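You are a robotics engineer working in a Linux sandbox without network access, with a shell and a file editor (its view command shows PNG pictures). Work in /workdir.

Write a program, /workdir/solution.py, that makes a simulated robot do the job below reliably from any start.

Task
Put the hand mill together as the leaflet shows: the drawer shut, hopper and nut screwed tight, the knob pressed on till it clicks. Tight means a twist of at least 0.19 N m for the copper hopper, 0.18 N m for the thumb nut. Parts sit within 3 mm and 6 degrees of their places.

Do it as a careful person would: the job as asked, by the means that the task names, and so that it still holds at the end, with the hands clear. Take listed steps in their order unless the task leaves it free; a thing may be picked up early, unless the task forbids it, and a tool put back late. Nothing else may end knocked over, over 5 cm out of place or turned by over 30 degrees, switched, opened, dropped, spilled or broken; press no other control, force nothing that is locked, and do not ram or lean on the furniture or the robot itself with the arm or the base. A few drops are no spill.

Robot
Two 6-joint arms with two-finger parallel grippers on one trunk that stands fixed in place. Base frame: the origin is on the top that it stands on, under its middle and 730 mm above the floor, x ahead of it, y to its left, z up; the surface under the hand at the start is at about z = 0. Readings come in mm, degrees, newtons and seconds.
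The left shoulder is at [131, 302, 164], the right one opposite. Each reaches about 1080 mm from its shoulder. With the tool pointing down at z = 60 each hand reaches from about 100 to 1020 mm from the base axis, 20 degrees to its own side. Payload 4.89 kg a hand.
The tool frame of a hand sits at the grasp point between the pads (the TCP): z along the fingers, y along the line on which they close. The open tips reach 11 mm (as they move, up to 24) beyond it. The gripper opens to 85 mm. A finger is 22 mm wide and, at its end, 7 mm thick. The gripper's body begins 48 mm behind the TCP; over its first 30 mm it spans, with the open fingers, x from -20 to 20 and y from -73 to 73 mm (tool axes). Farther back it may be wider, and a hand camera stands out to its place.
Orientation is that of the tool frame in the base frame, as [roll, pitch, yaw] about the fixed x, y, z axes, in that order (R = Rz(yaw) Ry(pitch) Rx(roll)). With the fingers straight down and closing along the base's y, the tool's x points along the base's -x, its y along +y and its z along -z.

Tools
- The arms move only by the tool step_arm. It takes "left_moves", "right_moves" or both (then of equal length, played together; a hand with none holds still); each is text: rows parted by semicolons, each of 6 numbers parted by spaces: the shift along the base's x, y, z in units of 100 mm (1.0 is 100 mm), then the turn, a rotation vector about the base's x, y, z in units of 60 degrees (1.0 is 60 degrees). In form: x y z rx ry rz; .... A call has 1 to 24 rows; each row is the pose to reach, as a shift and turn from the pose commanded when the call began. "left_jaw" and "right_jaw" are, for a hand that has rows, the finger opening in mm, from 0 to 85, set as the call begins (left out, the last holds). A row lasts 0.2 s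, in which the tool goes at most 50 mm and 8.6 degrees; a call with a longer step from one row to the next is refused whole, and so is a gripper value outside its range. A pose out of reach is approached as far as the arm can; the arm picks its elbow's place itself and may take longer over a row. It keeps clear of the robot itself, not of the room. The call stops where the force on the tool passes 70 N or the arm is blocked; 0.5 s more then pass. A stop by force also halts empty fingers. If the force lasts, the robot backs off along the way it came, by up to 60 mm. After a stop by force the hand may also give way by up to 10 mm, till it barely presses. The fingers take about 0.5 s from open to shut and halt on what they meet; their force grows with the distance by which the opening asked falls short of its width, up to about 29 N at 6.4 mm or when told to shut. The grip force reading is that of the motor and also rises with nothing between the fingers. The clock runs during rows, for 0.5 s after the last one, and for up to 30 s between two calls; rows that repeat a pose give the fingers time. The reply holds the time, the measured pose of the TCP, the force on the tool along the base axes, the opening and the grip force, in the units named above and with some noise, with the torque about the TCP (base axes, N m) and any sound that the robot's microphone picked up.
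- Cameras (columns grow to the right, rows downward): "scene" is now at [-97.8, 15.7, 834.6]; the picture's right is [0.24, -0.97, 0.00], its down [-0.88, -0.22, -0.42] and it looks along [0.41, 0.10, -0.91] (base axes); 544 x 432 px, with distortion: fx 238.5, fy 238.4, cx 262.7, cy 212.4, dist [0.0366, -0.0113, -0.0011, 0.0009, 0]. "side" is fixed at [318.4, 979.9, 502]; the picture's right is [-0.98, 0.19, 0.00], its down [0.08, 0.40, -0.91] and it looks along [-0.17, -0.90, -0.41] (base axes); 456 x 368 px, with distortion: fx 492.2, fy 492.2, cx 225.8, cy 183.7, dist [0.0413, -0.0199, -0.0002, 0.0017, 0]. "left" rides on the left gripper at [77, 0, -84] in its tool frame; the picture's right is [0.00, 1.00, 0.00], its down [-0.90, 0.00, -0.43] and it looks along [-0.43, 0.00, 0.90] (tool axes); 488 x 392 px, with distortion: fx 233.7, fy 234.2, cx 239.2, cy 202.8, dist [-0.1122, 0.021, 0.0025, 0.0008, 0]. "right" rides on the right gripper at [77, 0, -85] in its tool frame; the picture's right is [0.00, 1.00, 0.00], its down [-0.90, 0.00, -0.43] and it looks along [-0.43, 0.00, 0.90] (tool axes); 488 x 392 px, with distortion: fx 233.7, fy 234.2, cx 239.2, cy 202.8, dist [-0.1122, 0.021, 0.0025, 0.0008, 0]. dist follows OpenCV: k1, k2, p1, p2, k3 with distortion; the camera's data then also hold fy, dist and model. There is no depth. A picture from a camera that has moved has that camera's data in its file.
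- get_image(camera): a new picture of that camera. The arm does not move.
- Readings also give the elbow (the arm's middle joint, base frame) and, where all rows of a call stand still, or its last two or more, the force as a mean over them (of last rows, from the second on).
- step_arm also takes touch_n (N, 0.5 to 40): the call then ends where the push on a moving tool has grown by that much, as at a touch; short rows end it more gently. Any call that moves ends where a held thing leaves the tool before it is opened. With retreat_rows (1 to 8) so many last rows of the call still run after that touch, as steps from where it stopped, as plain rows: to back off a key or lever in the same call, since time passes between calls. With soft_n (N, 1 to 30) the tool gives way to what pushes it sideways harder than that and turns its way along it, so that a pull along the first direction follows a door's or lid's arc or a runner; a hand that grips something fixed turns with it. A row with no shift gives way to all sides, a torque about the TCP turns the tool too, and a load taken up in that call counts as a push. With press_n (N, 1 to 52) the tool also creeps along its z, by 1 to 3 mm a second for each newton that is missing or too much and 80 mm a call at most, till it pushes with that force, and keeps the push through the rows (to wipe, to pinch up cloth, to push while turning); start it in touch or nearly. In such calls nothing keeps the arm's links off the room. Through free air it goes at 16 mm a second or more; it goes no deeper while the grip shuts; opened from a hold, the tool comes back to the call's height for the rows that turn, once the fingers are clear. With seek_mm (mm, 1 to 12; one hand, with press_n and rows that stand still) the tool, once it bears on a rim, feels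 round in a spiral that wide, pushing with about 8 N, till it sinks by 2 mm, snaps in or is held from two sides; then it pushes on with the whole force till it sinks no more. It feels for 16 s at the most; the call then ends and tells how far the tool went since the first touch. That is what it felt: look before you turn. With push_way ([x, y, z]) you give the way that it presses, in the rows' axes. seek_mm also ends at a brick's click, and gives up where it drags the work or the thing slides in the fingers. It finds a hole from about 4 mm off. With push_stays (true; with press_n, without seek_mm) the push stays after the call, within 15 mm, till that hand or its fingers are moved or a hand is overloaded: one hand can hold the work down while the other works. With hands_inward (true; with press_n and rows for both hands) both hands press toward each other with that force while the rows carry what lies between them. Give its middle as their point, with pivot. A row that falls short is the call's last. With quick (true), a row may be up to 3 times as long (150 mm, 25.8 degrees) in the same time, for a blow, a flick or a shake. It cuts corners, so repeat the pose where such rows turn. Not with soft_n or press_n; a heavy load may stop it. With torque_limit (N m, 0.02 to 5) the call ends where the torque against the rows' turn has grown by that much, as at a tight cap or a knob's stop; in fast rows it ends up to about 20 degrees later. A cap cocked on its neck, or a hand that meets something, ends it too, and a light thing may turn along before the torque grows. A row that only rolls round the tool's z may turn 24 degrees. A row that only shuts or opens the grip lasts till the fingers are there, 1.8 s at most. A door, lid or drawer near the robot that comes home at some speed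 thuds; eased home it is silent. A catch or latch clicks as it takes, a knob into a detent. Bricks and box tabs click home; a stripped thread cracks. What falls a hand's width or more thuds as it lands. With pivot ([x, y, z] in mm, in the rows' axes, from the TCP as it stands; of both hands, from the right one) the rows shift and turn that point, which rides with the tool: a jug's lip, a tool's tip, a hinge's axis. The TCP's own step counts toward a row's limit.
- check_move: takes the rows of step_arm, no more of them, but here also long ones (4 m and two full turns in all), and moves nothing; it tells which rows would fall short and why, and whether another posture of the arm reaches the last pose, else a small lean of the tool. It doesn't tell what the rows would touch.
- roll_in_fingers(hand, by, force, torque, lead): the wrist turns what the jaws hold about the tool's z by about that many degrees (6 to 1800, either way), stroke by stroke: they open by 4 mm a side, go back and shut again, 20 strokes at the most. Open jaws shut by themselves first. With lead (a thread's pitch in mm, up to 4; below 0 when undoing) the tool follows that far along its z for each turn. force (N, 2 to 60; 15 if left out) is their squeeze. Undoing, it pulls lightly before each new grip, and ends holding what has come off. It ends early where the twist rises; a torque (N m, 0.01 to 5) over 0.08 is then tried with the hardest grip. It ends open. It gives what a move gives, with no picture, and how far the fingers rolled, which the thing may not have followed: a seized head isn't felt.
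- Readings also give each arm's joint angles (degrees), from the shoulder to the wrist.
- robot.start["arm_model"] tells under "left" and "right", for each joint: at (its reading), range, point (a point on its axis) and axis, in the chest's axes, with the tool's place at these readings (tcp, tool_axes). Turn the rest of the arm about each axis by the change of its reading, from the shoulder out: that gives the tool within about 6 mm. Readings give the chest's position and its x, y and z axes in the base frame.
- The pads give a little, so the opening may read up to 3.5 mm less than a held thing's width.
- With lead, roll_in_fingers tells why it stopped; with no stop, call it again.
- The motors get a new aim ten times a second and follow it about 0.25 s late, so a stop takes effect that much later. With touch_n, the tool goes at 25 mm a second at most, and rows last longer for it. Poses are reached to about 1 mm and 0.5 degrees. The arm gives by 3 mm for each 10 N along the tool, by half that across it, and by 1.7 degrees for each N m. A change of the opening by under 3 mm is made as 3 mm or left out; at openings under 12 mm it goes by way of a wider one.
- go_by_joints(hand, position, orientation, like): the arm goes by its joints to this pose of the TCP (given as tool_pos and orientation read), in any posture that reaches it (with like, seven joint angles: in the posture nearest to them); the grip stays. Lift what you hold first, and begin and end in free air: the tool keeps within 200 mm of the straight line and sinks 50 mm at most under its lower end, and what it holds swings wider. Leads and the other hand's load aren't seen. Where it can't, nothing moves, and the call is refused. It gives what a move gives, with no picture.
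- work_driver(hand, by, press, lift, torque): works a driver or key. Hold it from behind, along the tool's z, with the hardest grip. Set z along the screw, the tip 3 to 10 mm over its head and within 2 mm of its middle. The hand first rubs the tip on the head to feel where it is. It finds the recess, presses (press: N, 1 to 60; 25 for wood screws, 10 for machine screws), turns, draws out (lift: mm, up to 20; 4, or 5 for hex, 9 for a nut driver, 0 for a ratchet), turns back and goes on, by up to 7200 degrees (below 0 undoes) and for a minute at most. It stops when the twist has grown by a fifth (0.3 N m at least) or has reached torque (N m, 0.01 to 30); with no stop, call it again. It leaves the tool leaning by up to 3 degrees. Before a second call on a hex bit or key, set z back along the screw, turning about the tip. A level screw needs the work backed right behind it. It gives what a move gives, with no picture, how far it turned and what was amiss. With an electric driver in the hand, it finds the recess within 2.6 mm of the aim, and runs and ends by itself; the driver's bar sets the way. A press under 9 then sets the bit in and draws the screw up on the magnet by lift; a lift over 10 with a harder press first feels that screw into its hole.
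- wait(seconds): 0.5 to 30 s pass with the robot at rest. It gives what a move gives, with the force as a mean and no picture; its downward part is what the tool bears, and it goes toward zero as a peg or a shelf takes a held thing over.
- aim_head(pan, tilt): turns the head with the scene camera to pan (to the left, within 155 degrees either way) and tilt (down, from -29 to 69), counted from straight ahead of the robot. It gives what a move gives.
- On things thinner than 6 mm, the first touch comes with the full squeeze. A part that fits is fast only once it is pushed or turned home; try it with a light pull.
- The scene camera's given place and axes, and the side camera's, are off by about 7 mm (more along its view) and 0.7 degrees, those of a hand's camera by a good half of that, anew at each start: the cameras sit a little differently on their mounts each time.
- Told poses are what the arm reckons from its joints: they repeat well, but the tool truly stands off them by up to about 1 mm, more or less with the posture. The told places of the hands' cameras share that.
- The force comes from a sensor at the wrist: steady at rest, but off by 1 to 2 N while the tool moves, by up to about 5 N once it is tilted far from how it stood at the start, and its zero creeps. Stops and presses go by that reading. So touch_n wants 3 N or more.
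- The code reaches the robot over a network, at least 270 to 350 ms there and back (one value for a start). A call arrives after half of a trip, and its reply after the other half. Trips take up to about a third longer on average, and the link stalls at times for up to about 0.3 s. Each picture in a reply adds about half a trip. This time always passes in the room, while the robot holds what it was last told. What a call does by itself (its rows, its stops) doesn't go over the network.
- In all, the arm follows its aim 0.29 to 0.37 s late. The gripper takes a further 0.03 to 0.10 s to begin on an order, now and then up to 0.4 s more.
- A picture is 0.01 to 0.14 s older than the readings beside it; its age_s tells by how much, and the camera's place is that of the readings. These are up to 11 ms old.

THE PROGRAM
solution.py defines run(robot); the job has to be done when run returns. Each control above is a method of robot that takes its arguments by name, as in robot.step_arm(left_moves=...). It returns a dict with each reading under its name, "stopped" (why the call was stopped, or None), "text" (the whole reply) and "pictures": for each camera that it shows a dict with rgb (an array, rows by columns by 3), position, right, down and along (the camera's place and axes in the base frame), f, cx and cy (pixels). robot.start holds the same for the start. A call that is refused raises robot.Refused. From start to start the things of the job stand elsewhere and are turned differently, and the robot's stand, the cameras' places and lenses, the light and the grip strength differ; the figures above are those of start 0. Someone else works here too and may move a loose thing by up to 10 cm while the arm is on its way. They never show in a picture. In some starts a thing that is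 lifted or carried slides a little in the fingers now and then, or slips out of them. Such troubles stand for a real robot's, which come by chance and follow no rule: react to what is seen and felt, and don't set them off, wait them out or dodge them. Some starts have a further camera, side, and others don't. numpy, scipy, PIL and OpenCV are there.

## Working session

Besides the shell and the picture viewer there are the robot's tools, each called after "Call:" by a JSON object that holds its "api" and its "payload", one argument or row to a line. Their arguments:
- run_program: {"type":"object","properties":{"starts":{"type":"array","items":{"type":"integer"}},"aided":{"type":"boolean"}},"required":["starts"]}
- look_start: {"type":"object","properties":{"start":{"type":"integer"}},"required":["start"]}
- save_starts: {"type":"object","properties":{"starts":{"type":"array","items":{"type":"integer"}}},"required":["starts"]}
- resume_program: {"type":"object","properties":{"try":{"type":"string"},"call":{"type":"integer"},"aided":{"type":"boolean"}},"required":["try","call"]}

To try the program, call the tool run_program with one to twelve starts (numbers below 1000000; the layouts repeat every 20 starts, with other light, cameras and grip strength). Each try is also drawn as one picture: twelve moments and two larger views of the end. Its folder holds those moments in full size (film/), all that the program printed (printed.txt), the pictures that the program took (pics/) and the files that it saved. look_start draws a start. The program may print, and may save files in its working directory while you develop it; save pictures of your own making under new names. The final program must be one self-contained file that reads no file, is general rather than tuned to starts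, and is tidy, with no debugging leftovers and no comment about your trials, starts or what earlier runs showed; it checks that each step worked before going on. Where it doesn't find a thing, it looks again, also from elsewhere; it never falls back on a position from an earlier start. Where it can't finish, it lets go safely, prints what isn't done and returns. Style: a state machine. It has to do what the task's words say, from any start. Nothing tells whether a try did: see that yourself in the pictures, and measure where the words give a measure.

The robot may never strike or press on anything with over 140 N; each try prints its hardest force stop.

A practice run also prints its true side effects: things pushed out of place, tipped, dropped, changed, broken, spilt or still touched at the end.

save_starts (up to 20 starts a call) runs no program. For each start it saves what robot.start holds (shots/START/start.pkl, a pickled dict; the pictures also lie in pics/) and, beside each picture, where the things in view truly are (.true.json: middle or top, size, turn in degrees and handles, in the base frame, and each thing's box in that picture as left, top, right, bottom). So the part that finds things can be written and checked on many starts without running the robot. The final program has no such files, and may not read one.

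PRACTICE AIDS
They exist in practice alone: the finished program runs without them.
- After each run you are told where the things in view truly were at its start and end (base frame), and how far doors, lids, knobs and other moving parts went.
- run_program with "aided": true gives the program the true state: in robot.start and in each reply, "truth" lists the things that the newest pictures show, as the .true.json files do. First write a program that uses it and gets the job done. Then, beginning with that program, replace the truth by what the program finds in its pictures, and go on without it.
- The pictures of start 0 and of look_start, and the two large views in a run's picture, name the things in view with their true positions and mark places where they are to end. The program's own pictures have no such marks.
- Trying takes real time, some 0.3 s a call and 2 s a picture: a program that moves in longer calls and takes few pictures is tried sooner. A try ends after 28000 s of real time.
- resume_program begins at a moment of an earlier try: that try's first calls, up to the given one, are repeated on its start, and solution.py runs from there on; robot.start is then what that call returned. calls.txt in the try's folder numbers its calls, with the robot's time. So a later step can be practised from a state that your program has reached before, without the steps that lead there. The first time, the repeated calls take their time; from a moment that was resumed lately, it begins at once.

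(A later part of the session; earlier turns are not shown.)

```bash
cd /workdir; cat src/70_hands*
```

```text
# ======================================================================================
# Handling: taking, setting in, pushing, screwing and pressing.
# ======================================================================================

class Hands:
    ARRIVED = 3.0   # a part that stops short by less is in
    HOPS = [0 * Z] + [0.8 * heading(a) for a in range(0, 360, 90)] + [1.5 * heading(a) for a in range(45, 405, 60)]

    def __init__(self, bench, planner):
        self.bench, self.rig, self.planner = bench, bench.rig, planner

    # ---- Small moves ----

    def go(self, arm, T, jaw=None):
        self.rig.employ(arm)
        self.rig.travel(arm, T, jaw)

    def enter(self, arm, T):
        """Go straight to a pose among things, stopping at any touch."""
        stop = arm.line(T, pace=6, touch_n=6) or arm.settle(T)
        if stop:
            raise Hitch(f'the {arm.name} hand met something: {stop}')

    def feel(self, arm, T, way, beyond=2.0, force=4):
        """Go slowly along a way to a pose and a little beyond; returns how far short of it the hand stopped."""
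        arm.line(shift(way * beyond) @ T, pace=1.5, touch_n=force)
        return float((place_of(T) - place_of(arm.pose)) @ way)

    def withdraw(self, arm):
        """Bring a hand from among things into free air, and straight up if no better way is known."""
        if self.rig.arm_room(arm, arm.posture)[0] < -2:
            clear = self.planner.way_out(arm, arm.pose, arm.gap, arm.load)
            if clear is None:
                arm.line(shift(0, 0, 70) @ arm.pose @ shift(0, 0, -30 * (not arm.load)), pace=6, touch_n=15)
            else:
                arm.line(clear, pace=12)

    def let_go(self, arm, seated=False):
        part, T = arm.load.part, arm.pose @ arm.load.hold
        arm.load = None
        self.bench.note(part, T, seated=seated)
        self.planner.near = {part.name}
        arm.stay(2, jaw=part.band[0] + Planner.RELEASE)
        self.withdraw(arm)

    # ---- Taking and setting down ----

    def take(self, taking):
        """Grip and lift a part; returns False, with the hand still clear, if it is not where it was thought."""
        arm, load, bench = taking.arm, taking.load, self.bench
        part, T = load.part, taking.pose
        self.go(arm, taking.clear, taking.opening)
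        before = bench.pose(part.name)
        if part.name not in bench.seated and not bench.refit(part, arm.look()):
            return False
        change = without_spin(part, bench.pose(part.name), before) @ inverse(before)
        if apart(change @ T, T)[0] > 4 or apart(change @ T, T)[1] > 8:
            return False
        self.enter(arm, change @ T)
        arm.stay(2, jaw=0)
        if not -4 < arm.gap - part.band[0] < 2.5:
            arm.stay(2, jaw=taking.opening)
            raise Hitch(f'the fingers did not close on the {part.name}')
        bench.forget(part)
        arm.load = load
        stop = arm.line(change @ taking.lifted, pace=10)
        if stop:
            raise Hitch(f'the {part.name} could not be lifted: {stop}')
        return True

    def bring(self, arm, goals):
        """Carry the load over the cheapest of the goals that `goals()` gives, true to a last look; returns it."""
        bench, load = self.bench, arm.load
        for _ in range(4):
            placing = self.planner.placing(arm, load, goals())
            if placing is None:
                break
            goal, clear = placing
            self.go(arm, clear)
            before = goal.path[-1] @ inverse(load.hold)
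            self.enter(arm, before)
            view = arm.look()
            bench.refit_load(arm, view)
            if goal.spin is not None:
                if not bench.refit_mill(arm, [view]):
                    continue
                if load.part.name == 'knob' and not bench.sight_in_mill(PARTS['crank'], [view]):
                    raise Hitch('the crank is not to be seen')
                goal.path = bench.entry(load.part, goal.spin)
            moved, turned = apart(goal.path[-1] @ inverse(load.hold), before)
            if moved < 4 and turned < 5:
                return goal
            self.withdraw(arm)
        raise Hitch(f'there is no way to set the {load.part.name} down')

    def set_aside(self, arm, goals):
        down, above, _ = (T @ inverse(arm.load.hold) for T in self.bring(arm, lambda: goals).path)
        self.enter(arm, above)
        self.feel(arm, down, -Z)
        self.let_go(arm)

    def set_in(self, arm, favourite=None):
        """Bring the load into its seat, feeling for the fit, and let go of it there."""
        part = arm.load.part
        goal = self.bring(arm, lambda: self.planner.seat_goals(part, favourite))
        seat, mouth, above = (T @ inverse(arm.load.hold) for T in goal.path)
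        way = unit(place_of(seat) - place_of(mouth))
        arm.settle(above)
        try:
            self.enter(arm, mouth)
            for hop in self.HOPS:
                aim = shift(hop) @ seat
                short = (place_of(aim) - place_of(arm.pose)) @ way
                arm.settle(shift(-way * short) @ aim)
                if self.sink(arm, aim, way):
                    return self.let_go(arm, seated=True)
                arm.line(shift(-way * 4) @ arm.pose, pace=4)
            raise Hitch(f'the {part.name} does not go in')
        except Hitch:
            if arm.load:
                arm.line(mouth, pace=4) or arm.line(above, pace=8)
            raise

    def sink(self, arm, aim, way):
        """Feel the load down to its seat, coaxing it wherever it catches; returns whether it got there."""
        name, caught = arm.load.part.name, np.inf
        while (short := self.feel(arm, aim, way)) > self.ARRIVED:
            if short > caught - 2 or name == 'knob':
                return False
            caught = short
            if name == 'crank' and short < 13:
                return self.twist(arm, aim)
            arm.stay(3, press_n=10, seek_mm=3, push_way=list(way))
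            across = place_of(arm.pose) - place_of(aim)
            aim = shift(across - way * (across @ way)) @ aim
        return True

    def twist(self, arm, aim):
        """Turn the crank on the spindle's square under a light push till it drops, then turn it back."""
        axis, top = place_of(aim @ arm.load.hold), arm.pose[2, 3]

        def turned(angles):
            return [turn_about(axis, Z * a) @ shift(0, 0, arm.pose[2, 3] - aim[2, 3]) @ aim for a in angles]

        for sense in sorted((1, -1), key=lambda sense: arm.strain(turned([45 * sense])[0]) or 99):
            with self.rig.supposing(crank=None):
                free = [self.planner.stroke_fits(arm, turned(np.arange(0, end, 10) * sense), 22) for end in (55, 105)]
            angle = 0
            while free[0] and abs(angle) < (100 if free[1] else 50) and top - arm.pose[2, 3] < 2.5:
                arm.follow(turned(angle + sense * np.arange(2.5, 11, 2.5)), press_n=5, push_way=[0, 0, -1])
                angle += 10 * sense
            dropped = top - arm.pose[2, 3] >= 2.5
            if dropped:
                dropped = self.feel(arm, turn_about(axis, Z * angle) @ aim, -Z) < self.ARRIVED
            arm.line(shift(0, 0, 0.5 if dropped else 2) @ arm.pose)
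            arm.follow(turned(np.linspace(angle, 0, abs(angle) // 5 + 2)))
            if dropped or free[1]:
                return dropped
        return False

    # ---- Work on the mill with empty hands ----

    def begin(self, plan, gap, *parts):
        """Go to the stance that `plan()` gives and look at the mill and some parts; returns it, planned anew."""
        stance = plan(None)
        for _ in range(3):
            if stance is None:
                break
            arm, first = stance.arm, stance.stroke[0]
            self.go(arm, stance.clear, gap)
            view = arm.look()
            if self.bench.refit_mill(arm, [view]):
                for part in parts:
                    if not self.bench.sight_in_mill(part, [view]):
                        raise Hitch(f'the {part.name} is not to be seen in the mill')
            stance = plan(stance) or plan(None)
            if stance and stance.arm is arm and max(apart(stance.stroke[0], first)) < 6:
                return stance
        raise Hitch('no hand gets to the mill for this step')

    def push_drawer(self, force):
        """Push the drawer home by its knob with closed fingers."""
        bench, drawer = self.bench, PARTS['drawer']

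        def plan(earlier):
            stand, out = bench.pose('stand'), bench.off_seat(drawer)[0]
            contact = place_of(bench.seat(drawer)) + stand[:3, :3] @ (0, drawer.model.low[1] - 11, 15)
            strokes = [(lean / 8, [shift(stand[:3, 1] * -back) @ pointing(contact, bearing(stand[:3, 1]) + yaw, lean * side)
                                   @ shift(0, 0, -fingertip(0)) for back in (out + 10, out / 2, 2)], (yaw, lean))
                       for yaw, side in ((0, 1), (180, -1)) for lean in (0, 15, 30)]
            with self.rig.supposing(drawer=None):
                return self.planner.stance(*same_as(earlier, strokes, 0))

        stance = self.begin(plan, 0, drawer)
        arm, way = stance.arm, bench.pose('stand')[:3, 1]
        self.enter(arm, stance.stroke[0])
        arm.line(shift(-way * 4) @ stance.stroke[-1], pace=4, touch_n=force)
        self.feel(arm, stance.stroke[-1], way, beyond=8, force=force)
        arm.line(shift(-way * 8) @ arm.pose, pace=8)
        bench.note(drawer, bench.seat(drawer), seated=True)
        self.withdraw(arm)

    def roll(self, arm, part, lead, torque, by):
        """Screw a part down between the fingers; returns whether the twist rose to the torque."""
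        for _ in range(2):
            text = self.rig.call('roll_in_fingers', hand=arm.name, by=by, lead=lead, torque=torque)['text']
            if 'rose to the torque' in text:
                return True
        return False

    def over(self, part, bite, arms=None):
        """A plan for fingers on both sides of a part in the mill, with their tips this far under its top."""
        def plan(earlier):
            place = place_of(self.bench.seat(part)) + Z * (self.bench.off_seat(part)[0] + part.model.high[2] - bite)
            yaws = [earlier.choice] if earlier else range(0, 360, 15)
            with self.rig.supposing(**{part.name: None}):
                return self.planner.upright_over(place, part.band[0] + 10, yaws, [earlier.arm] if earlier else arms)
        return plan

    def screw(self, part, bite, lead, torque, arms=None):
        """Screw a part tight; returns whether the twist rose. One that jams high up is backed off again."""
        bench = self.bench
        stance = self.begin(self.over(part, bite, arms), part.band[0] + Planner.RELEASE, part)
        arm, high = stance.arm, bench.off_seat(part)[0]
        self.enter(arm, stance.stroke[0])
        tight = self.roll(arm, part, lead, torque, by=1200 if lead < 2 else 750)
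        sunk = min(stance.stroke[0][2, 3] - arm.pose[2, 3], high)
        bench.note(part, shift(0, 0, high - sunk) @ bench.seat(part), seated=True)
        arm.stay(2, jaw=part.band[0] + Planner.RELEASE)
        self.withdraw(arm)
        return tight

    def tighten_nut(self, torque):
        """One hand forks the crank, so that the spindle can't turn, while the other screws the nut."""
        bench, planner, crank = self.bench, self.planner, PARTS['crank']

        def plan(earlier):
            stances = planner.holding(bench.crank_turn())
            return stances and stances[0]

        hold = self.begin(plan, 34, crank)
        holder = hold.arm
        self.enter(holder, hold.stroke[0])
        holder.stay(2, jaw=18)
        try:
            with holder.stationed(holder.pose):
                self.rig.things['holder'] = gripper(18), holder.pose
                return self.screw(PARTS['nut'], 14, 1, torque, [self.rig.other(holder)])
        finally:
            del self.rig.things['holder']
            self.withdraw(self.rig.other(holder))
            self.rig.travel(self.rig.other(holder), self.rig.other(holder).home)
            holder.stay(2, jaw=34)
            holder.line(hold.clear, pace=12)

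    def turn_crank(self, direction):
        """Fork the crank from above and lead it round toward a direction, by a quarter turn at most."""
        bench, planner, crank = self.bench, self.planner, PARTS['crank']

        def plan(earlier):
            now = bench.crank_turn()
            by = np.clip(wrapped(direction - now), -95, 95)
            angles = now + np.linspace(0, by + np.sign(by), int(abs(by) / 4) + 2)
            strokes = [(lean / 5, [planner.fork(angle, 48, lean, side) for angle in angles], (lean, side))
                       for lean in (0, 15) for side in (1, -1)]
            with self.rig.supposing(crank=None):
                return planner.stance(*same_as(earlier, strokes, 32))

        stance = self.begin(plan, 32, crank)
        arm, stand = stance.arm, bench.pose('stand')
        self.enter(arm, stance.stroke[0])
        arm.stay(2, jaw=16)
        stop = arm.follow(stance.stroke[1:], touch_n=12) or arm.settle(stance.stroke[-1])
        turned = wrapped(bearing(place_of(inverse(stand) @ arm.pose)) - bench.crank_turn())
        for name in ('crank', 'knob'):
            if name in bench.seated:
                bench.note(PARTS[name], turn_about(place_of(stand), Z * turned) @ bench.pose(name), seated=True)
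        arm.stay(2, jaw=32)
        self.withdraw(arm)
        if stop:
            raise Hitch(f'the crank does not turn: {stop}')

    def press_knob(self):
        """Press on the knob with closed fingers, harder and harder; returns whether it clicked."""
        bench, knob = self.bench, PARTS['knob']

        def plan(earlier):
            top = place_of(bench.seat(knob)) + Z * (knob.model.high[2] + bench.off_seat(knob)[0] + 4)
            yaws = [earlier.choice] if earlier else range(0, 360, 15)
            return self.planner.upright_over(top, 0, yaws, earlier and [earlier.arm])

        stance = self.begin(plan, 0, PARTS['crank'], knob)
        arm, top = stance.arm, stance.stroke[0]
        self.enter(arm, top)
        sounds = len(self.rig.heard)
        if self.feel(arm, shift(0, 0, -4) @ top, -Z, beyond=6) > -5:
            for force in (12, 20, 28, 36, 44, 52):
                if not self.clicked(sounds):
                    arm.stay(8, press_n=force)
        arm.line(shift(0, 0, 15) @ arm.pose, pace=3)
        self.withdraw(arm)
        return self.clicked(sounds)

    def clicked(self, since):
        return any('snap' in sound or 'click' in sound for sound in self.rig.heard[since:])


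def same_as(earlier, strokes, gap):
    """The arguments of a search for a stance that keeps to an earlier one's arm and choice, if there is one."""
    if earlier is None:
        return strokes, gap, None
    return [stroke for stroke in strokes if stroke[2] == earlier.choice], gap, [earlier.arm]


def without_spin(part, T, like):
    """A round part's pose, turned about its axis to agree with another."""
    return frame(place_of(T), T[:3, 2], like[:3, 0]) if part.round else T
```

```bash
cd /workdir; cat src/80_job*; cat dev/spy.py
```

```text
# ======================================================================================
# The job, as a state machine. Each state does one step, checks it and names the next state.
# ======================================================================================

class State(enum.Enum):
    SURVEY = 'find everything'
    CHOOSE = 'choose the next step'
    FIND = 'find the {}'
    TAKE = 'take the {}'
    SET = 'set the {} down'
    CHECK = 'put the {} in'
    SHUT = 'shut the {}'
    SCREW = 'screw the {} tight'
    TIGHTEN = 'screw the {} tight on the held crank'
    AIM = 'turn the {} to its place'
    PRESS = 'press the {} on till it clicks'
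    INSPECT = 'look the mill over'
    RECOVER = 'get clear after a hitch'
    LEAVE = 'take the hands away'
    END = 'end'


class Job:
    TORQUES = {'hopper': 0.26, 'nut': 0.25}   # N m, well over what counts as tight
    AFTER = {'drawer': [(State.SHUT, 'drawer')], 'hopper': [(State.SCREW, 'hopper')],
             'nut': [(State.TIGHTEN, 'nut'), (State.AIM, 'crank')], 'knob': [(State.PRESS, 'knob')]}
    PATIENCE = 14   # tries for one step

    def __init__(self, robot):
        self.rig = Rig(robot)
        self.bench = Bench(self.rig)
        self.planner = Planner(self.bench)
        self.hands = Hands(self.bench, self.planner)
        self.steps = [(State.SURVEY, None)] + [step for name in PARTS for step in self.steps_of(name)]
        self.steps.append((State.INSPECT, None))
        self.tries = 0
        self.taking = None
        self.sounds = 0   # how many sounds had been heard when the present part was set down

    def steps_of(self, name):
        return [(State.CHECK, name)] + self.AFTER.get(name, [])

    @property
    def part(self):
        return PARTS.get(self.steps[0][1])

    def run(self, state=State.CHOOSE):
        while state is not State.END:
            try:
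                state = getattr(self, state.name.lower())()
            except Hitch as hitch:
                print(f'Hitch: {hitch}')
                state = {State.RECOVER: State.CHOOSE, State.LEAVE: State.END}.get(state, State.RECOVER)
        for state, name in self.steps:
            print('Not done: ' + state.value.format(name))

    def done(self):
        state, name = self.steps.pop(0)
        print('Done: ' + state.value.format(name))
        self.tries = 0
        return State.CHOOSE

    # ---- States ----

    def choose(self):
        self.tries += 1
        if not self.steps or self.tries > self.PATIENCE:
            return State.LEAVE
        if any(arm.load for arm in self.rig.arms):
            return State.RECOVER
        if self.part is None or self.part.name in self.bench.seated:
            return self.steps[0][0]
        return State.TAKE if all(name in self.rig.things for name in PARTS) else State.FIND

    def survey(self):
        self.bench.survey()
        return self.done()

    def find(self):
        """Parts that were last near the mill are looked for in it first."""
        bench, lost = self.bench, [part for part in PARTS.values() if part.name not in self.rig.things]
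        for part in lost:
            if norm(bench.last_seen[part] - place_of(bench.seat(part))) < 130 and part is self.part:
                if self.see_in_mill(part, 2):
                    return State.CHOOSE
        bench.find(lost)
        return State.CHOOSE

    def take(self):
        bench = self.bench
        self.taking = self.planner.next_move(self.part, self.favourite_spin())
        if self.taking is None:
            bench.study(self.part)
            raise Hitch(f'no hand can take the {self.part.name}')
        arm, part = self.taking.arm, self.taking.load.part
        T = bench.pose(part.name)
        plain = T[2, 2] > 0.99 and not part.blind and bench.ground.bears_flat(part, T)
        if not plain and part.name not in bench.seated and (part, arm) not in bench.studied:
            bench.study(part, arm)
            return State.CHOOSE
        return State.SET if self.hands.take(self.taking) else State.CHOOSE

    def set(self):
        self.sounds = len(self.rig.heard)
        if self.taking.aside:
            self.hands.set_aside(self.taking.arm, self.taking.aside)
            return State.CHOOSE
        self.hands.set_in(self.taking.arm, self.favourite_spin())
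        return State.CHECK

    def check(self):
        part = self.part
        if not self.see_in_mill(part):
            raise Hitch(f'the {part.name} is not in the mill')
        off, tilt = self.bench.off_seat(part)
        if off > norm(part.entry[0]) + (12 if part.name == 'drawer' else 3.5) or tilt > (12 if part.name == 'crank' else 5):
            print(f'The {part.name} sits {off:.0f} mm off its seat and is set in anew.')
            return State.TAKE if self.tries < self.PATIENCE else State.LEAVE
        return self.done() if self.steps[0][0] is State.CHECK else State.CHOOSE

    def shut(self):
        self.hands.push_drawer(force=min(4 + 4 * self.tries, 30))
        return self.done() if self.sits_home(self.part) else State.CHOOSE

    def screw(self):
        tight = self.hands.screw(self.part, 16, 2, self.TORQUES['hopper'])
        return self.done() if self.sits_home(self.part) and tight else State.CHOOSE

    def tighten(self):
        if not self.planner.holding(self.bench.crank_turn()):
            direction = self.planner.direction_to_hold()
            if direction is None:
                raise Hitch('no hand can hold the crank')
            self.hands.turn_crank(direction)
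            return State.CHOOSE
        tight = self.hands.tighten_nut(self.TORQUES['nut'])
        return self.done() if self.sits_home(self.part) and tight else State.CHOOSE

    def aim(self):
        if not self.see_in_mill(self.part):
            raise Hitch('the crank is not in the mill')
        if abs(self.bench.crank_turn()) < 1.5:
            return self.done()
        self.hands.turn_crank(0)
        return State.CHOOSE

    def press(self):
        clicked = self.hands.clicked(self.sounds) or self.hands.press_knob()
        return self.done() if self.sits_home(self.part) and clicked else State.CHOOSE

    def inspect(self):
        """Look at the mill from all sides; steps whose result has not held are done again."""
        bench, again = self.bench, []
        arm = self.rig.nearer_first(bench.middle('stand'))[0]
        front = bearing(bench.pose('stand')[:3, 1])
        views = bench.look_around(bench.middle('stand') + 50 * Z, 260, sides=[(front + yaw, -25) for yaw in (0, 90, 200)])
        bench.refit_mill(arm, views)
        for name in ('drawer', 'hopper', 'lid', 'crank', 'nut', 'knob', 'brush'):
            if not bench.sight_in_mill(PARTS[name], views) or bench.off_seat(PARTS[name])[0] > 3:
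                print(f'The {name} does not sit as it should.')
                again += self.steps_of(name) if name in ('drawer', 'knob', 'brush') else []
        if abs(bench.crank_turn()) > 3.5:
            again.append((State.AIM, 'crank'))
        self.steps[1:1] = again
        return self.done()

    def recover(self):
        """Put down what is held, bring both hands into free air, and doubt where the present part is."""
        for arm in self.rig.arms:
            self.hands.withdraw(arm)
            if arm.load:
                part = arm.load.part
                self.hands.set_aside(arm, self.planner.free_goals(part, part.rests[:2], place_of(arm.pose)))
        for part in PARTS.values():
            if self.taking and part is self.taking.load.part and part.name not in self.rig.things:
                self.bench.last_seen[part] = place_of(self.taking.arm.pose)
        if self.part and self.steps[0][0] is State.CHECK:
            self.bench.forget(self.part)
        return State.CHOOSE

    def leave(self):
        for arm in self.rig.arms:
            if arm.load:
                self.hands.feel(arm, shift(0, 0, -arm.pose[2, 3]) @ arm.pose, -Z)
                self.hands.let_go(arm)
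            self.hands.withdraw(arm)
        for arm in self.rig.arms:
            self.rig.travel(arm, arm.home)
        return State.END

    # ---- Helpers ----

    def favourite_spin(self):
        """The crank is set on such that it can be held while the nut is screwed."""
        return self.planner.direction_to_hold() if self.part.name == 'crank' else None

    def see_in_mill(self, part, looks=2):
        """Note how a part sits in the mill: from where the hand is, else from round about. Else forget it."""
        bench = self.bench
        place = carry(bench.pose(part.name) if part.name in bench.seated else bench.seat(part), part.model.middle)
        arm = min(self.rig.arms, key=lambda arm: norm(place_of(arm.pose) - place))
        views = [arm.look()] if norm(place_of(arm.pose) - place) < 220 else []
        for _ in range(looks):
            if views and bench.refit_mill(arm, views) and bench.sight_in_mill(part, views):
                return True
            views = bench.look_around(place, 220, [arm, self.rig.other(arm)])
        bench.forget(part)
        return False

    def sits_home(self, part):
        return self.see_in_mill(part) and self.bench.off_seat(part)[0] < 2.0


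def run(robot):
    Job(robot).run()
# ---- development wrapper (not part of the final program) ----
import pickle as _pk, time as _tm, traceback as _tb, os as _os
NAMES={'drawer':'spice drawer','spindle':'cone spindle','ring':'grinding ring','hopper':'copper hopper','lid':'hopper lid','collar':'setting collar','crank':'mill crank','nut':'thumb nut','knob':'crank knob','brush':'mill brush','stand':'hand mill stand'}
_G=globals()
_print=print
def print(*a):
    with open('log.txt','a') as f: _print(*a,file=f)
    if str(a[0]).startswith(('Hitch','Not done','Traceback','END','The ')): _print(str(a[0])[-400:])
class Spy:
    def __init__(s,robot):
        s.robot,s.Refused,s.start=robot,robot.Refused,robot.start; s.n=0; s.t=0; s.truth={}; s.views=0; s.saved=set(); s.take(robot.start); s.dir=_os.getcwd()
    def take(s,o):
        s.t=o.get('time_s',s.t)
        for t in o.get('truth') or []: s.truth[t['name']]=dict(t,n=s.n)
    def __getattr__(s,name):
        f=getattr(s.robot,name)
        def g(**k):
            s.n+=1; o=f(**k); s.take(o)
            extra=[l for l in o['text'].splitlines() if l.startswith('heard') or 'left the tool' in l or 'reach' in l]
            if name=='roll_in_fingers' or 'seek_mm' in k: extra=[l for l in o['text'].splitlines() if not l.startswith(('left_','right_','time','chest','head'))]
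            for h in ('left','right'):
                if k.get(h+'_jaw')==0: extra.append('gap %s grip %s'%(o[h+'_finger_gap'],o[h+'_grip_force']))
            if o['stopped'] or extra:
                h=k.get('hand') or ('left' if 'left_moves' in k else 'right')
                print(f"      #{s.n} {name} {h} {({a:b for a,b in k.items() if 'moves' not in a and a!='hand'})} at {o[h+'_tool_pos']} F {o[h+'_force']}: {str(o['stopped'])[:70]} | {' / '.join(extra)[:300]}")
            return o
        return g
SPY=None
def _r(v,d=1): return np.round(np.array(v,float),d).tolist()
def terr(name,T,model=None):
    t=SPY and SPY.truth.get(NAMES.get(name))
    if not t: return ''
    model=model or (STAND if name=='stand' else PARTS[name].model)
    s=f" err {_r(carry(T,model.middle)-t['centre'])} tilt {angle_between(T[:3,2],Z):.0f}/{t.get('tilt',0)}"
    if name in('stand','drawer','crank'): s+=f" yaw {wrapped(bearing(T[:3,0])-t['yaw']):.1f}"
    return s+(f" (old {SPY.n-t['n']})" if SPY.n!=t['n'] else '')
class _P(_pk.Pickler):
    def persistent_id(s,o):
        if o is SPY: return ('r',)
        if isinstance(o,Part): return ('p',o.name)
        if isinstance(o,State): return ('s',o.name)
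        if isinstance(o,View):
            if o.key not in SPY.saved and o.key[0]==SPY.dir:
                SPY.saved.add(o.key); _P(open(f'view_{o.key[1]}.pkl','wb')).dump((o.picture,o.arm,o.screens))
            return ('v',o.key)
        if isinstance(o,Model) and hasattr(o,'gapw'): return ('h',o.gapw)
        if isinstance(o,(type,Model)):
            for k,v in _G.items():
                if v is o: return ('g',k)
class _U(_pk.Unpickler):
    def persistent_load(s,p):
        if p[0]=='r': return SPY
        if p[0]=='p': return PARTS[p[1]]
        if p[0]=='s': return State[p[1]]
        if p[0]=='h': return gripper(p[1])
        if p[0]=='g': return _G[p[1]]
        if p[1] not in _VIEWS:
            picture,arm,screens=_U(open(f'{p[1][0]}/view_{p[1][1]}.pkl','rb')).load()
            v=_VIEWS[p[1]]=View(picture,screens[0 if arm=='left' else 2][1],None,screens); v.key,v.arm,v.picture=p[1],arm,picture
        return _VIEWS[p[1]]
_VIEWS={}
def load_state(path):
    job=_U(open(path,'rb')).load()
    for v in _VIEWS.values(): v.mount=job.rig.arms[v.arm=='right'].mount
    return job
def load_view(job,folder,n):
    v=_U(open('/dev/null','rb')).persistent_load(('v',(folder,n))); v.mount=job.rig.arms[v.arm=='right'].mount; return v
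_gripper=gripper
def gripper(gap):
    m=_gripper(gap); m.gapw=gap; return m
def wrap(cls,name,after=None,before=None):
    f=getattr(cls,name)
    def g(s,*a,**k):
        if before: before(s,*a,**k)
        r=f(s,*a,**k)
        if after: after(r,s,*a,**k)
        return r
    setattr(cls,name,g)
def _looked(v,arm):
    p=arm.rig.reply['pictures'][arm.name]; v.picture={k:p[k] for k in p}; v.arm=arm.name; v.key=(SPY.dir,SPY.n); _P(open('/dev/null','wb')).dump(v)
_judged=judged; LAST=[]
def judged(model,T,views,*a,**k):
    r=_judged(model,T,views,*a,**k); LAST.append(r.score); return r
def sc():
    s=' sc '+' '.join('%.2f'%v for v in LAST[-3:]); LAST.clear(); return s
def _lean(T): return round(angle_between(T[:3,2],-Z)*(1 if T[2,0]>0 else -1))
def install():
    wrap(Arm,'look',_looked)
    wrap(Bench,'note',lambda r,s,part,T,views=(),seated=False: print(f"    #{SPY.n} note {part.name} {_r(carry(T,part.model.middle))}{' seated off %.1f'%s.off_seat(part)[0] if seated else ''}{terr(part.name,T) if views else ''}{sc() if views else ''}"))
    wrap(Bench,'refit',lambda r,s,part,v: print(f"    #{SPY.n} refit {part.name} {r}{terr(part.name,s.pose(part.name)) if r else ''}{sc()}"))
    wrap(Bench,'refit_load',lambda r,s,arm,v: print(f"    #{SPY.n} load {arm.load.part.name} moved {_r(apart(arm.load.hold,s._h,arm.load.part.model.middle))}{terr(arm.load.part.name,arm.pose@arm.load.hold)}{sc()}"),lambda s,arm,v: setattr(s,'_h',arm.load.hold))
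    wrap(Bench,'refit_load',None,lambda s,arm,v: _P(open(f'load_{SPY.n}.pkl','wb')).dump((arm.load,arm.pose,arm.gap,SPY.truth.get(NAMES[arm.load.part.name]))))
    wrap(Bench,'refit_mill',lambda r,s,arm,v: print(f"    #{SPY.n} mill {arm.name} {r} {_r(place_of(s.pose('stand'))[:2])} {bearing(s.pose('stand')[:3,0]):.1f}{terr('stand',s.pose('stand'))}{sc()}"))
    wrap(Bench,'calibrate',lambda r,s,arm,v: print(f"    #{SPY.n} calib {arm.name} {_r(place_of(arm.mount))} {_r(turn_vector(arm.mount))}{terr('stand',s.pose('stand'))}{sc()}"))
    wrap(Bench,'find_board_and_stand',lambda r,s: print(f"    #{SPY.n} board {_r(place_of(s.pose('board')))}{terr('stand',s.pose('stand'))}",_r(LAST,2)))
    wrap(Bench,'find_leaflets',lambda r,s,v: print(f"    leaflets",[k for k in s.rig.things if 'leaf' in k],_r(LAST[-6:],2)))
    wrap(Bench,'sight_in_mill',lambda r,s,part,v: r or print(f"    #{SPY.n} NOT in mill {part.name}{sc()}"))
    wrap(Search,'find',lambda r,s,parts: print('    search',{p.name:round(float(x.score),2) for p,x in r.items()}))
    wrap(Planner,'next_move',lambda r,s,*a: print('    plan',r and (r.load.part.name,r.arm.name,'lean',_lean(r.pose),'open',r.opening,'aside' if r.aside else '')))
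    wrap(Hands,'bring',lambda r,s,arm,g: print('    bring spin',r.spin,'lean',_lean(arm.pose),'gap',arm.gap))
    wrap(Hands,'feel',lambda r,s,*a,**k: print(f'    #{SPY.n} feel short {r:.1f}'))
    wrap(Hands,'take',lambda r,s,t: print(f'    #{SPY.n} take {r} gap {t.arm.gap}'))
    for st in State:
        if st not in (State.END,):
            def before(s,st=st):
                if st is State.CHOOSE: _P(open(f'state_{SPY.n}.pkl','wb')).dump(s)
                else: print(f"[{st.name} {s.steps[0][1] if s.steps else ''}] #{SPY.n} t {SPY.t:.0f} cpu {_tm.process_time():.0f}")
                if STOP(s): raise SystemExit
            wrap(Job,st.name.lower(),None,before)
RESUME=None
STOP=lambda job: False
def run(robot):
    global SPY
    SPY=Spy(robot); install()
    if RESUME:
        job=load_state(RESUME); job.rig.readings.update(robot.start); SPY.n=int(RESUME.split('_')[-1][:-4]); job.tries=0
    else: job=Job(SPY)
    try: job.run()
    except SystemExit: pass
    except Exception: print(_tb.format_exc()); _P(open(f'state_crash.pkl','wb')).dump(job)
    print(f'END #{SPY.n} t {SPY.t:.0f} cpu {_tm.process_time():.0f}')
```

```bash
cd /workdir; ls runs | tail -8; cat runs/039*/log.txt | cut -c1-220 | head -150
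```

```text
034_start27
034_start28
034_start30
035_start9
036_start9
037_start9
038_start9
039_start9
[TAKE drawer] #47 t 109 cpu 0
    plan ('drawer', 'left', 'lean', 0, 'open', 78, '')
    #50 refit drawer True err [-0.3, 0.1, -0.6] tilt 0/0 yaw -0.0 sc 0.80
      #53 step_arm left {'left_jaw': 0.0} at [234.6, 200.8, 37.8] F [0.4, 0.4, 0.0]: None | gap 55.9 grip 39.5
    #54 take True gap 55.9
[SET drawer] #54 t 126 cpu 1
    #60 load drawer moved [0.2, 0.3] err [-0.4, 0.2, 0.1] tilt 1/0 yaw -0.1 sc 0.57 0.57
    #60 mill left True [315.5, 50.0] -90.2 err [0.5, 0.0, -0.2] tilt 0/0 yaw -0.2 sc 0.54
    bring spin 0.0 lean 0 gap 55.9
    #70 feel short -2.3
    #70 note drawer [259.5, 50.2, 42.3] seated off 38.7
[CHECK drawer] #72 t 158 cpu 2
    #73 mill left True [314.8, 50.1] -90.1 err [-0.2, 0.1, -0.2] tilt 0/0 yaw -0.1 sc 0.71
    #73 note drawer [259.7, 50.6, 41.7] seated off 37.9 err [-0.3, 0.6, -0.3] tilt 0/0 yaw -0.3 sc 0.52 0.49
Done: put the drawer in
[SHUT drawer] #73 t 158 cpu 2
      #74 step_arm left {'left_jaw': 0.0} at [181.7, 50.7, 132.6] F [0.9, 0.2, 0.5]: None | gap 0.0 grip 31.0
    #75 mill left True [315.9, 49.8] -90.2 err [0.9, -0.1, -0.2] tilt 0/0 yaw -0.2 sc 0.80
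    #75 note drawer [259.4, 50.6, 41.7] seated off 39.2 err [-0.6, 0.6, -0.3] tilt 0/0 yaw -0.4 sc 0.00 0.45
      #81 step_arm left {'touch_n': 8} at [228.3, 50.5, 62.5] F [-0.7, 0.1, 0.7]: stopped in row 7 (left hand): the force on the tool changed by as much | 
    #81 feel short 0.1
    #82 note drawer [298.6, 49.9, 41.4] seated off 0.0
    #84 mill left True [315.0, 49.9] -90.1 err [0.0, -0.1, -0.2] tilt 0/0 yaw -0.1 sc 0.82
    #84 note drawer [296.8, 50.1, 41.4] seated off 1.0 err [-0.2, -0.9, -0.6] tilt 0/0 yaw -0.2 sc 0.31 0.31
Done: shut the drawer
[TAKE spindle] #84 t 177 cpu 3
    plan ('spindle', 'left', 'lean', 10, 'open', 34.2, '')
    #86 refit spindle True err [-0.8, 0.4, 0.0] tilt 0/0 sc 0.62
      #91 step_arm left {'left_jaw': 0.0} at [238.5, 335.2, 86.0] F [-0.3, 0.7, 0.8]: None | gap 12.9 grip 39.7
    #92 take True gap 12.9
[SET spindle] #92 t 193 cpu 4
    #97 load spindle moved [0.1, 0.3] err [-1.2, 0.8, -0.0] tilt 0/0 sc 0.67 0.69
    #97 mill left True [314.2, 50.4] -90.0 err [-0.8, 0.4, -0.2] tilt 0/0 yaw -0.0 sc 0.77
    bring spin 60.0 lean 10 gap 12.9
      #107 step_arm left {'touch_n': 4} at [316.1, 49.4, 147.9] F [0.9, 0.6, 0.9]: stopped in row 12 (left hand): the force on the tool changed by as muc | 
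    #107 feel short 0.1
    #107 note spindle [314.2, 50.4, 129.1] seated off 0.2
[CHECK spindle] #109 t 218 cpu 4
    #110 mill left True [314.3, 50.5] -90.0 err [-0.7, 0.5, -0.2] tilt 0/0 yaw -0.0 sc 0.71
    #110 note spindle [314.2, 50.5, 128.6] seated off 0.5 err [-0.8, 0.5, -0.4] tilt 0/0 sc 0.48 0.49
Done: put the spindle in
[TAKE ring] #110 t 218 cpu 4
    plan ('ring', 'left', 'lean', 30, 'open', 67, '')
    #112 refit ring True err [-0.9, 0.3, 0.0] tilt 0/0 sc 0.82
      #117 step_arm left {'left_jaw': 0.0} at [393.2, 336.1, 45.2] F [-0.8, 0.2, 0.4]: None | gap 44.9 grip 39.4
    #118 take True gap 44.9
[SET ring] #118 t 241 cpu 13
    #124 load ring moved [0.8, 0.1] err [-0.8, 0.3, 0.6] tilt 0/1 sc 0.78 0.81
    #124 mill left True [314.4, 50.5] -90.0 err [-0.6, 0.5, -0.2] tilt 0/0 yaw 0.0 sc 0.70
    bring spin 60.0 lean 30 gap 44.9
      #134 step_arm left {'touch_n': 4} at [322.7, 46.0, 113.5] F [1.1, 0.3, 0.7]: stopped in row 9 (left hand): the force on the tool changed by as much | 
    #134 feel short 0.5
    #134 note ring [314.5, 50.7, 92.5] seated off 0.5
[CHECK ring] #136 t 271 cpu 13
    #137 mill left True [314.2, 50.6] -90.0 err [-0.8, 0.6, -0.2] tilt 0/0 yaw 0.0 sc 0.72
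    #137 note ring [314.3, 50.7, 94.4] seated off 2.4 err [-0.7, 0.7, 2.4] tilt 0/0 sc 0.86 0.85
Done: put the ring in
[TAKE hopper] #137 t 271 cpu 13
    plan ('hopper', 'left', 'lean', 0, 'open', 80, '')
    #139 refit hopper True err [-0.6, 0.2, 0.0] tilt 0/0 sc 0.70
      #144 step_arm left {'left_jaw': 0.0} at [379.0, 200.6, 71.4] F [0.4, 0.9, 0.6]: None | gap 58.0 grip 40.3
    #145 take True gap 58.0
[SET hopper] #145 t 286 cpu 14
    #151 load hopper moved [2.1, 0.7] err [0.3, 0.5, -1.6] tilt 1/0 sc 0.60 0.68
    #151 mill left True [314.5, 50.8] -90.0 err [-0.5, 0.8, -0.2] tilt 0/0 yaw -0.0 sc 0.75
    bring spin 45.0 lean 0 gap 58.0
      #162 step_arm left {'touch_n': 4} at [313.9, 51.2, 145.8] F [0.7, 0.6, -2.6]: stopped in row 5 (left hand): the force on the tool changed by as much | 
    #162 feel short -0.8
    #162 note hopper [314.5, 50.5, 115.2] seated off 5.2
[CHECK hopper] #164 t 315 cpu 15
    #165 mill left True [314.4, 50.8] -90.0 err [-0.6, 0.8, -0.2] tilt 0/0 yaw 0.0 sc 0.69
    #165 note hopper [314.4, 50.5, 115.6] seated off 5.6 err [-0.6, 0.5, -0.4] tilt 0/0 sc 0.60 0.62
Done: put the hopper in
[SCREW hopper] #165 t 315 cpu 15
    #167 mill left True [314.1, 50.8] -90.0 err [-0.9, 0.8, -0.2] tilt 0/0 yaw 0.0 sc 0.69
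    #167 note hopper [314.2, 50.5, 115.6] seated off 5.7 err [-0.8, 0.5, -0.4] tilt 0/0 sc 0.68 0.68
      #172 roll_in_fingers left {'by': 750, 'lead': 2, 'torque': 0.26} at [315.1, 50.1, 141.7] F [-0.3, 0.8, 0.0]: None | fingers rolled: 750.0 / strokes: 6
      #173 roll_in_fingers left {'by': 750, 'lead': 2, 'torque': 0.26} at [315.2, 50.4, 140.4] F [0.4, 0.4, 0.7]: the twist at the wrist rose to the torque asked for | fingers rolled: 314.0 / strokes: 5 / stopped: the tw
    #173 note hopper [314.1, 50.8, 110.0] seated off 0.0
    #176 mill left True [314.1, 51.2] -90.0 err [-0.9, 1.2, -0.2] tilt 0/0 yaw 0.0 sc 0.69
    #176 note hopper [314.1, 51.2, 109.9] seated off 0.3 err [-0.9, 1.2, -0.1] tilt 1/0 sc 0.63 0.63
Done: screw the hopper tight
[TAKE lid] #176 t 415 cpu 16
    plan ('lid', 'right', 'lean', 0, 'open', 79.6, '')
    #179 refit lid True err [-1.2, 1.5, -0.1] tilt 0/0 sc 0.82
      #184 step_arm right {'right_jaw': 0.0} at [357.7, -135.3, 40.1] F [0.4, -0.1, 0.1]: None | gap 57.3 grip 40.5
    #185 take True gap 57.3
[SET lid] #185 t 435 cpu 17
    #191 load lid moved [4.7, 4.9] err [-1.4, -2.0, 3.6] tilt 5/0 sc 0.32 0.42
    #191 mill right True [313.8, 51.9] -89.9 err [-1.2, 1.9, -0.2] tilt 0/0 yaw 0.1 sc 0.73
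Hitch: there is no way to set the lid down
[RECOVER lid] #191 t 442 cpu 18
    #197 load lid moved [0.6, 0.0] err [-1.6, -2.4, 3.6] tilt 0/5 sc 0.52 0.53
    bring spin None lean -5 gap 55.9
      #202 step_arm right {'touch_n': 4} at [318.1, 252.9, 41.8] F [0.3, -0.6, 0.4]: stopped in row 3 (right hand): the force on the tool changed by as muc | 
    #202 feel short 6.0
    #202 note lid [317.9, 252.7, 26.9]
[FIND lid] #204 t 462 cpu 18
    search {'lid': 0.81}
    #212 note lid [317.6, 253.6, 20.9] err [-0.4, 0.6, -0.1] tilt 0/0 sc 0.82 0.81
[TAKE lid] #212 t 483 cpu 19
    plan ('lid', 'left', 'lean', 0, 'open', 79.6, '')
    #214 refit lid True err [-0.6, 0.5, -0.1] tilt 0/0 sc 0.84
      #217 step_arm left {'left_jaw': 0.0} at [317.4, 253.6, 40.3] F [-0.1, 0.5, 0.7]: None | gap 57.3 grip 40.0
    #218 take True gap 57.3
[SET lid] #218 t 499 cpu 21
    #224 load lid moved [0.2, 0.5] err [-1.0, 1.1, -0.4] tilt 1/0 sc 0.62 0.66
    #224 mill left True [314.2, 51.1] -89.9 err [-0.8, 1.1, -0.2] tilt 0/0 yaw 0.1 sc 0.70
    bring spin 45.0 lean 0 gap 57.3
      #236 step_arm left {'touch_n': 4} at [314.1, 50.9, 162.9] F [-0.3, 0.8, 0.5]: stopped in row 17 (left hand): the force on the tool changed by as muc | 
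    #236 feel short 0.6
    #236 note lid [314.1, 50.9, 143.5] seated off 0.7
[CHECK lid] #238 t 532 cpu 21
    #239 mill left True [314.1, 51.2] -89.9 err [-0.9, 1.2, -0.2] tilt 0/0 yaw 0.1 sc 0.75
    #239 note lid [314.0, 51.0, 143.1] seated off 0.3 err [-1.0, 1.0, 0.1] tilt 0/0 sc 0.53 0.54
Done: put the lid in
[TAKE collar] #239 t 532 cpu 21
    plan ('collar', 'right', 'lean', 10, 'open', 53.8, '')
    #242 refit collar True err [-1.1, 1.9, -0.3] tilt 0/0 sc 0.81
      #247 step_arm right {'right_jaw': 0.0} at [189.6, -235.2, 39.2] F [0.7, 0.0, 0.4]: None | gap 31.3 grip 39.3
    #248 take True gap 31.3
[SET collar] #248 t 552 cpu 23
    #254 load collar moved [0.1, 0.0] err [0.0, 0.7, -0.5] tilt 0/0 sc 0.23 0.28
    #254 mill right True [313.6, 52.0] -89.9 err [-1.4, 2.0, -0.2] tilt 0/0 yaw 0.1 sc 0.75
    bring spin 135.0 lean 10 gap 31.3
      #265 step_arm right {'touch_n': 4} at [316.9, 55.0, 198.2] F [0.8, -0.7, 1.2]: stopped in row 13 (right hand): the force on the tool changed by as mu | 
    #265 feel short 17.0
      #266 step_arm right {'press_n': 10, 'seek_mm': 3, 'push_way': [np.float64(-1.2910015916543426e-06), np.float64(6.43426744172303e-06), np.float64(-0.9999999999784668)]} at [317.7, 54.4, 180.7] F [1.1, -0.2, 1.6]: st
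    #267 feel short -0.6
    #267 note collar [315.0, 51.5, 158.1] seated off 1.7
[CHECK collar] #269 t 585 cpu 23
    #270 mill right True [313.6, 52.3] -89.9 err [-1.4, 2.3, -0.2] tilt 0/0 yaw 0.1 sc 0.72
    #270 note collar [313.5, 52.4, 159.7] seated off 1.0 err [-0.5, 1.4, 0.7] tilt 0/0 sc 0.62 0.31
Done: put the collar in
[TAKE crank] #270 t 585 cpu 23
    plan ('crank', 'right', 'lean', 10, 'open', 44, '')
    #272 refit crank True err [-1.0, 1.9, -0.5] tilt 0/0 yaw -0.1 sc 0.72
      #277 step_arm right {'right_jaw': 0.0} at [294.6, -79.4, 40.3] F [0.2, 0.0, -0.1]: None | gap 22.1 grip 39.8
    #278 take True gap 22.1
[SET crank] #278 t 601 cpu 26
    #285 load crank moved [3.2, 2.1] err [-0.4, -1.1, -0.0] tilt 2/4 yaw -0.8 sc 0.28 0.36
    #285 mill right True [314.1, 53.0] -89.9 err [-0.9, 3.0, -0.2] tilt 0/0 yaw 0.1 sc 0.80
    #292 load crank moved [0.0, 0.0] err [-0.0, -0.8, -0.4] tilt 0/6 yaw 0.3 sc 0.38 0.39
    #292 mill right True [314.2, 52.9] -89.9 err [-0.8, 2.8, -0.2] tilt 0/0 yaw 0.1 sc 0.81
    bring spin 149.89345288711712 lean 8 gap 22.1
      #303 step_arm right {'touch_n': 4} at [312.4, 49.3, 200.4] F [-0.5, -1.2, 0.6]: stopped in row 15 (right hand): the force on the tool changed by as mu | 
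    #303 feel short 4.4
    #305 feel short -1.5
    #307 note crank [333.0, 86.0, 172.4] seated off 1.6
[CHECK crank] #309 t 649 cpu 27
```

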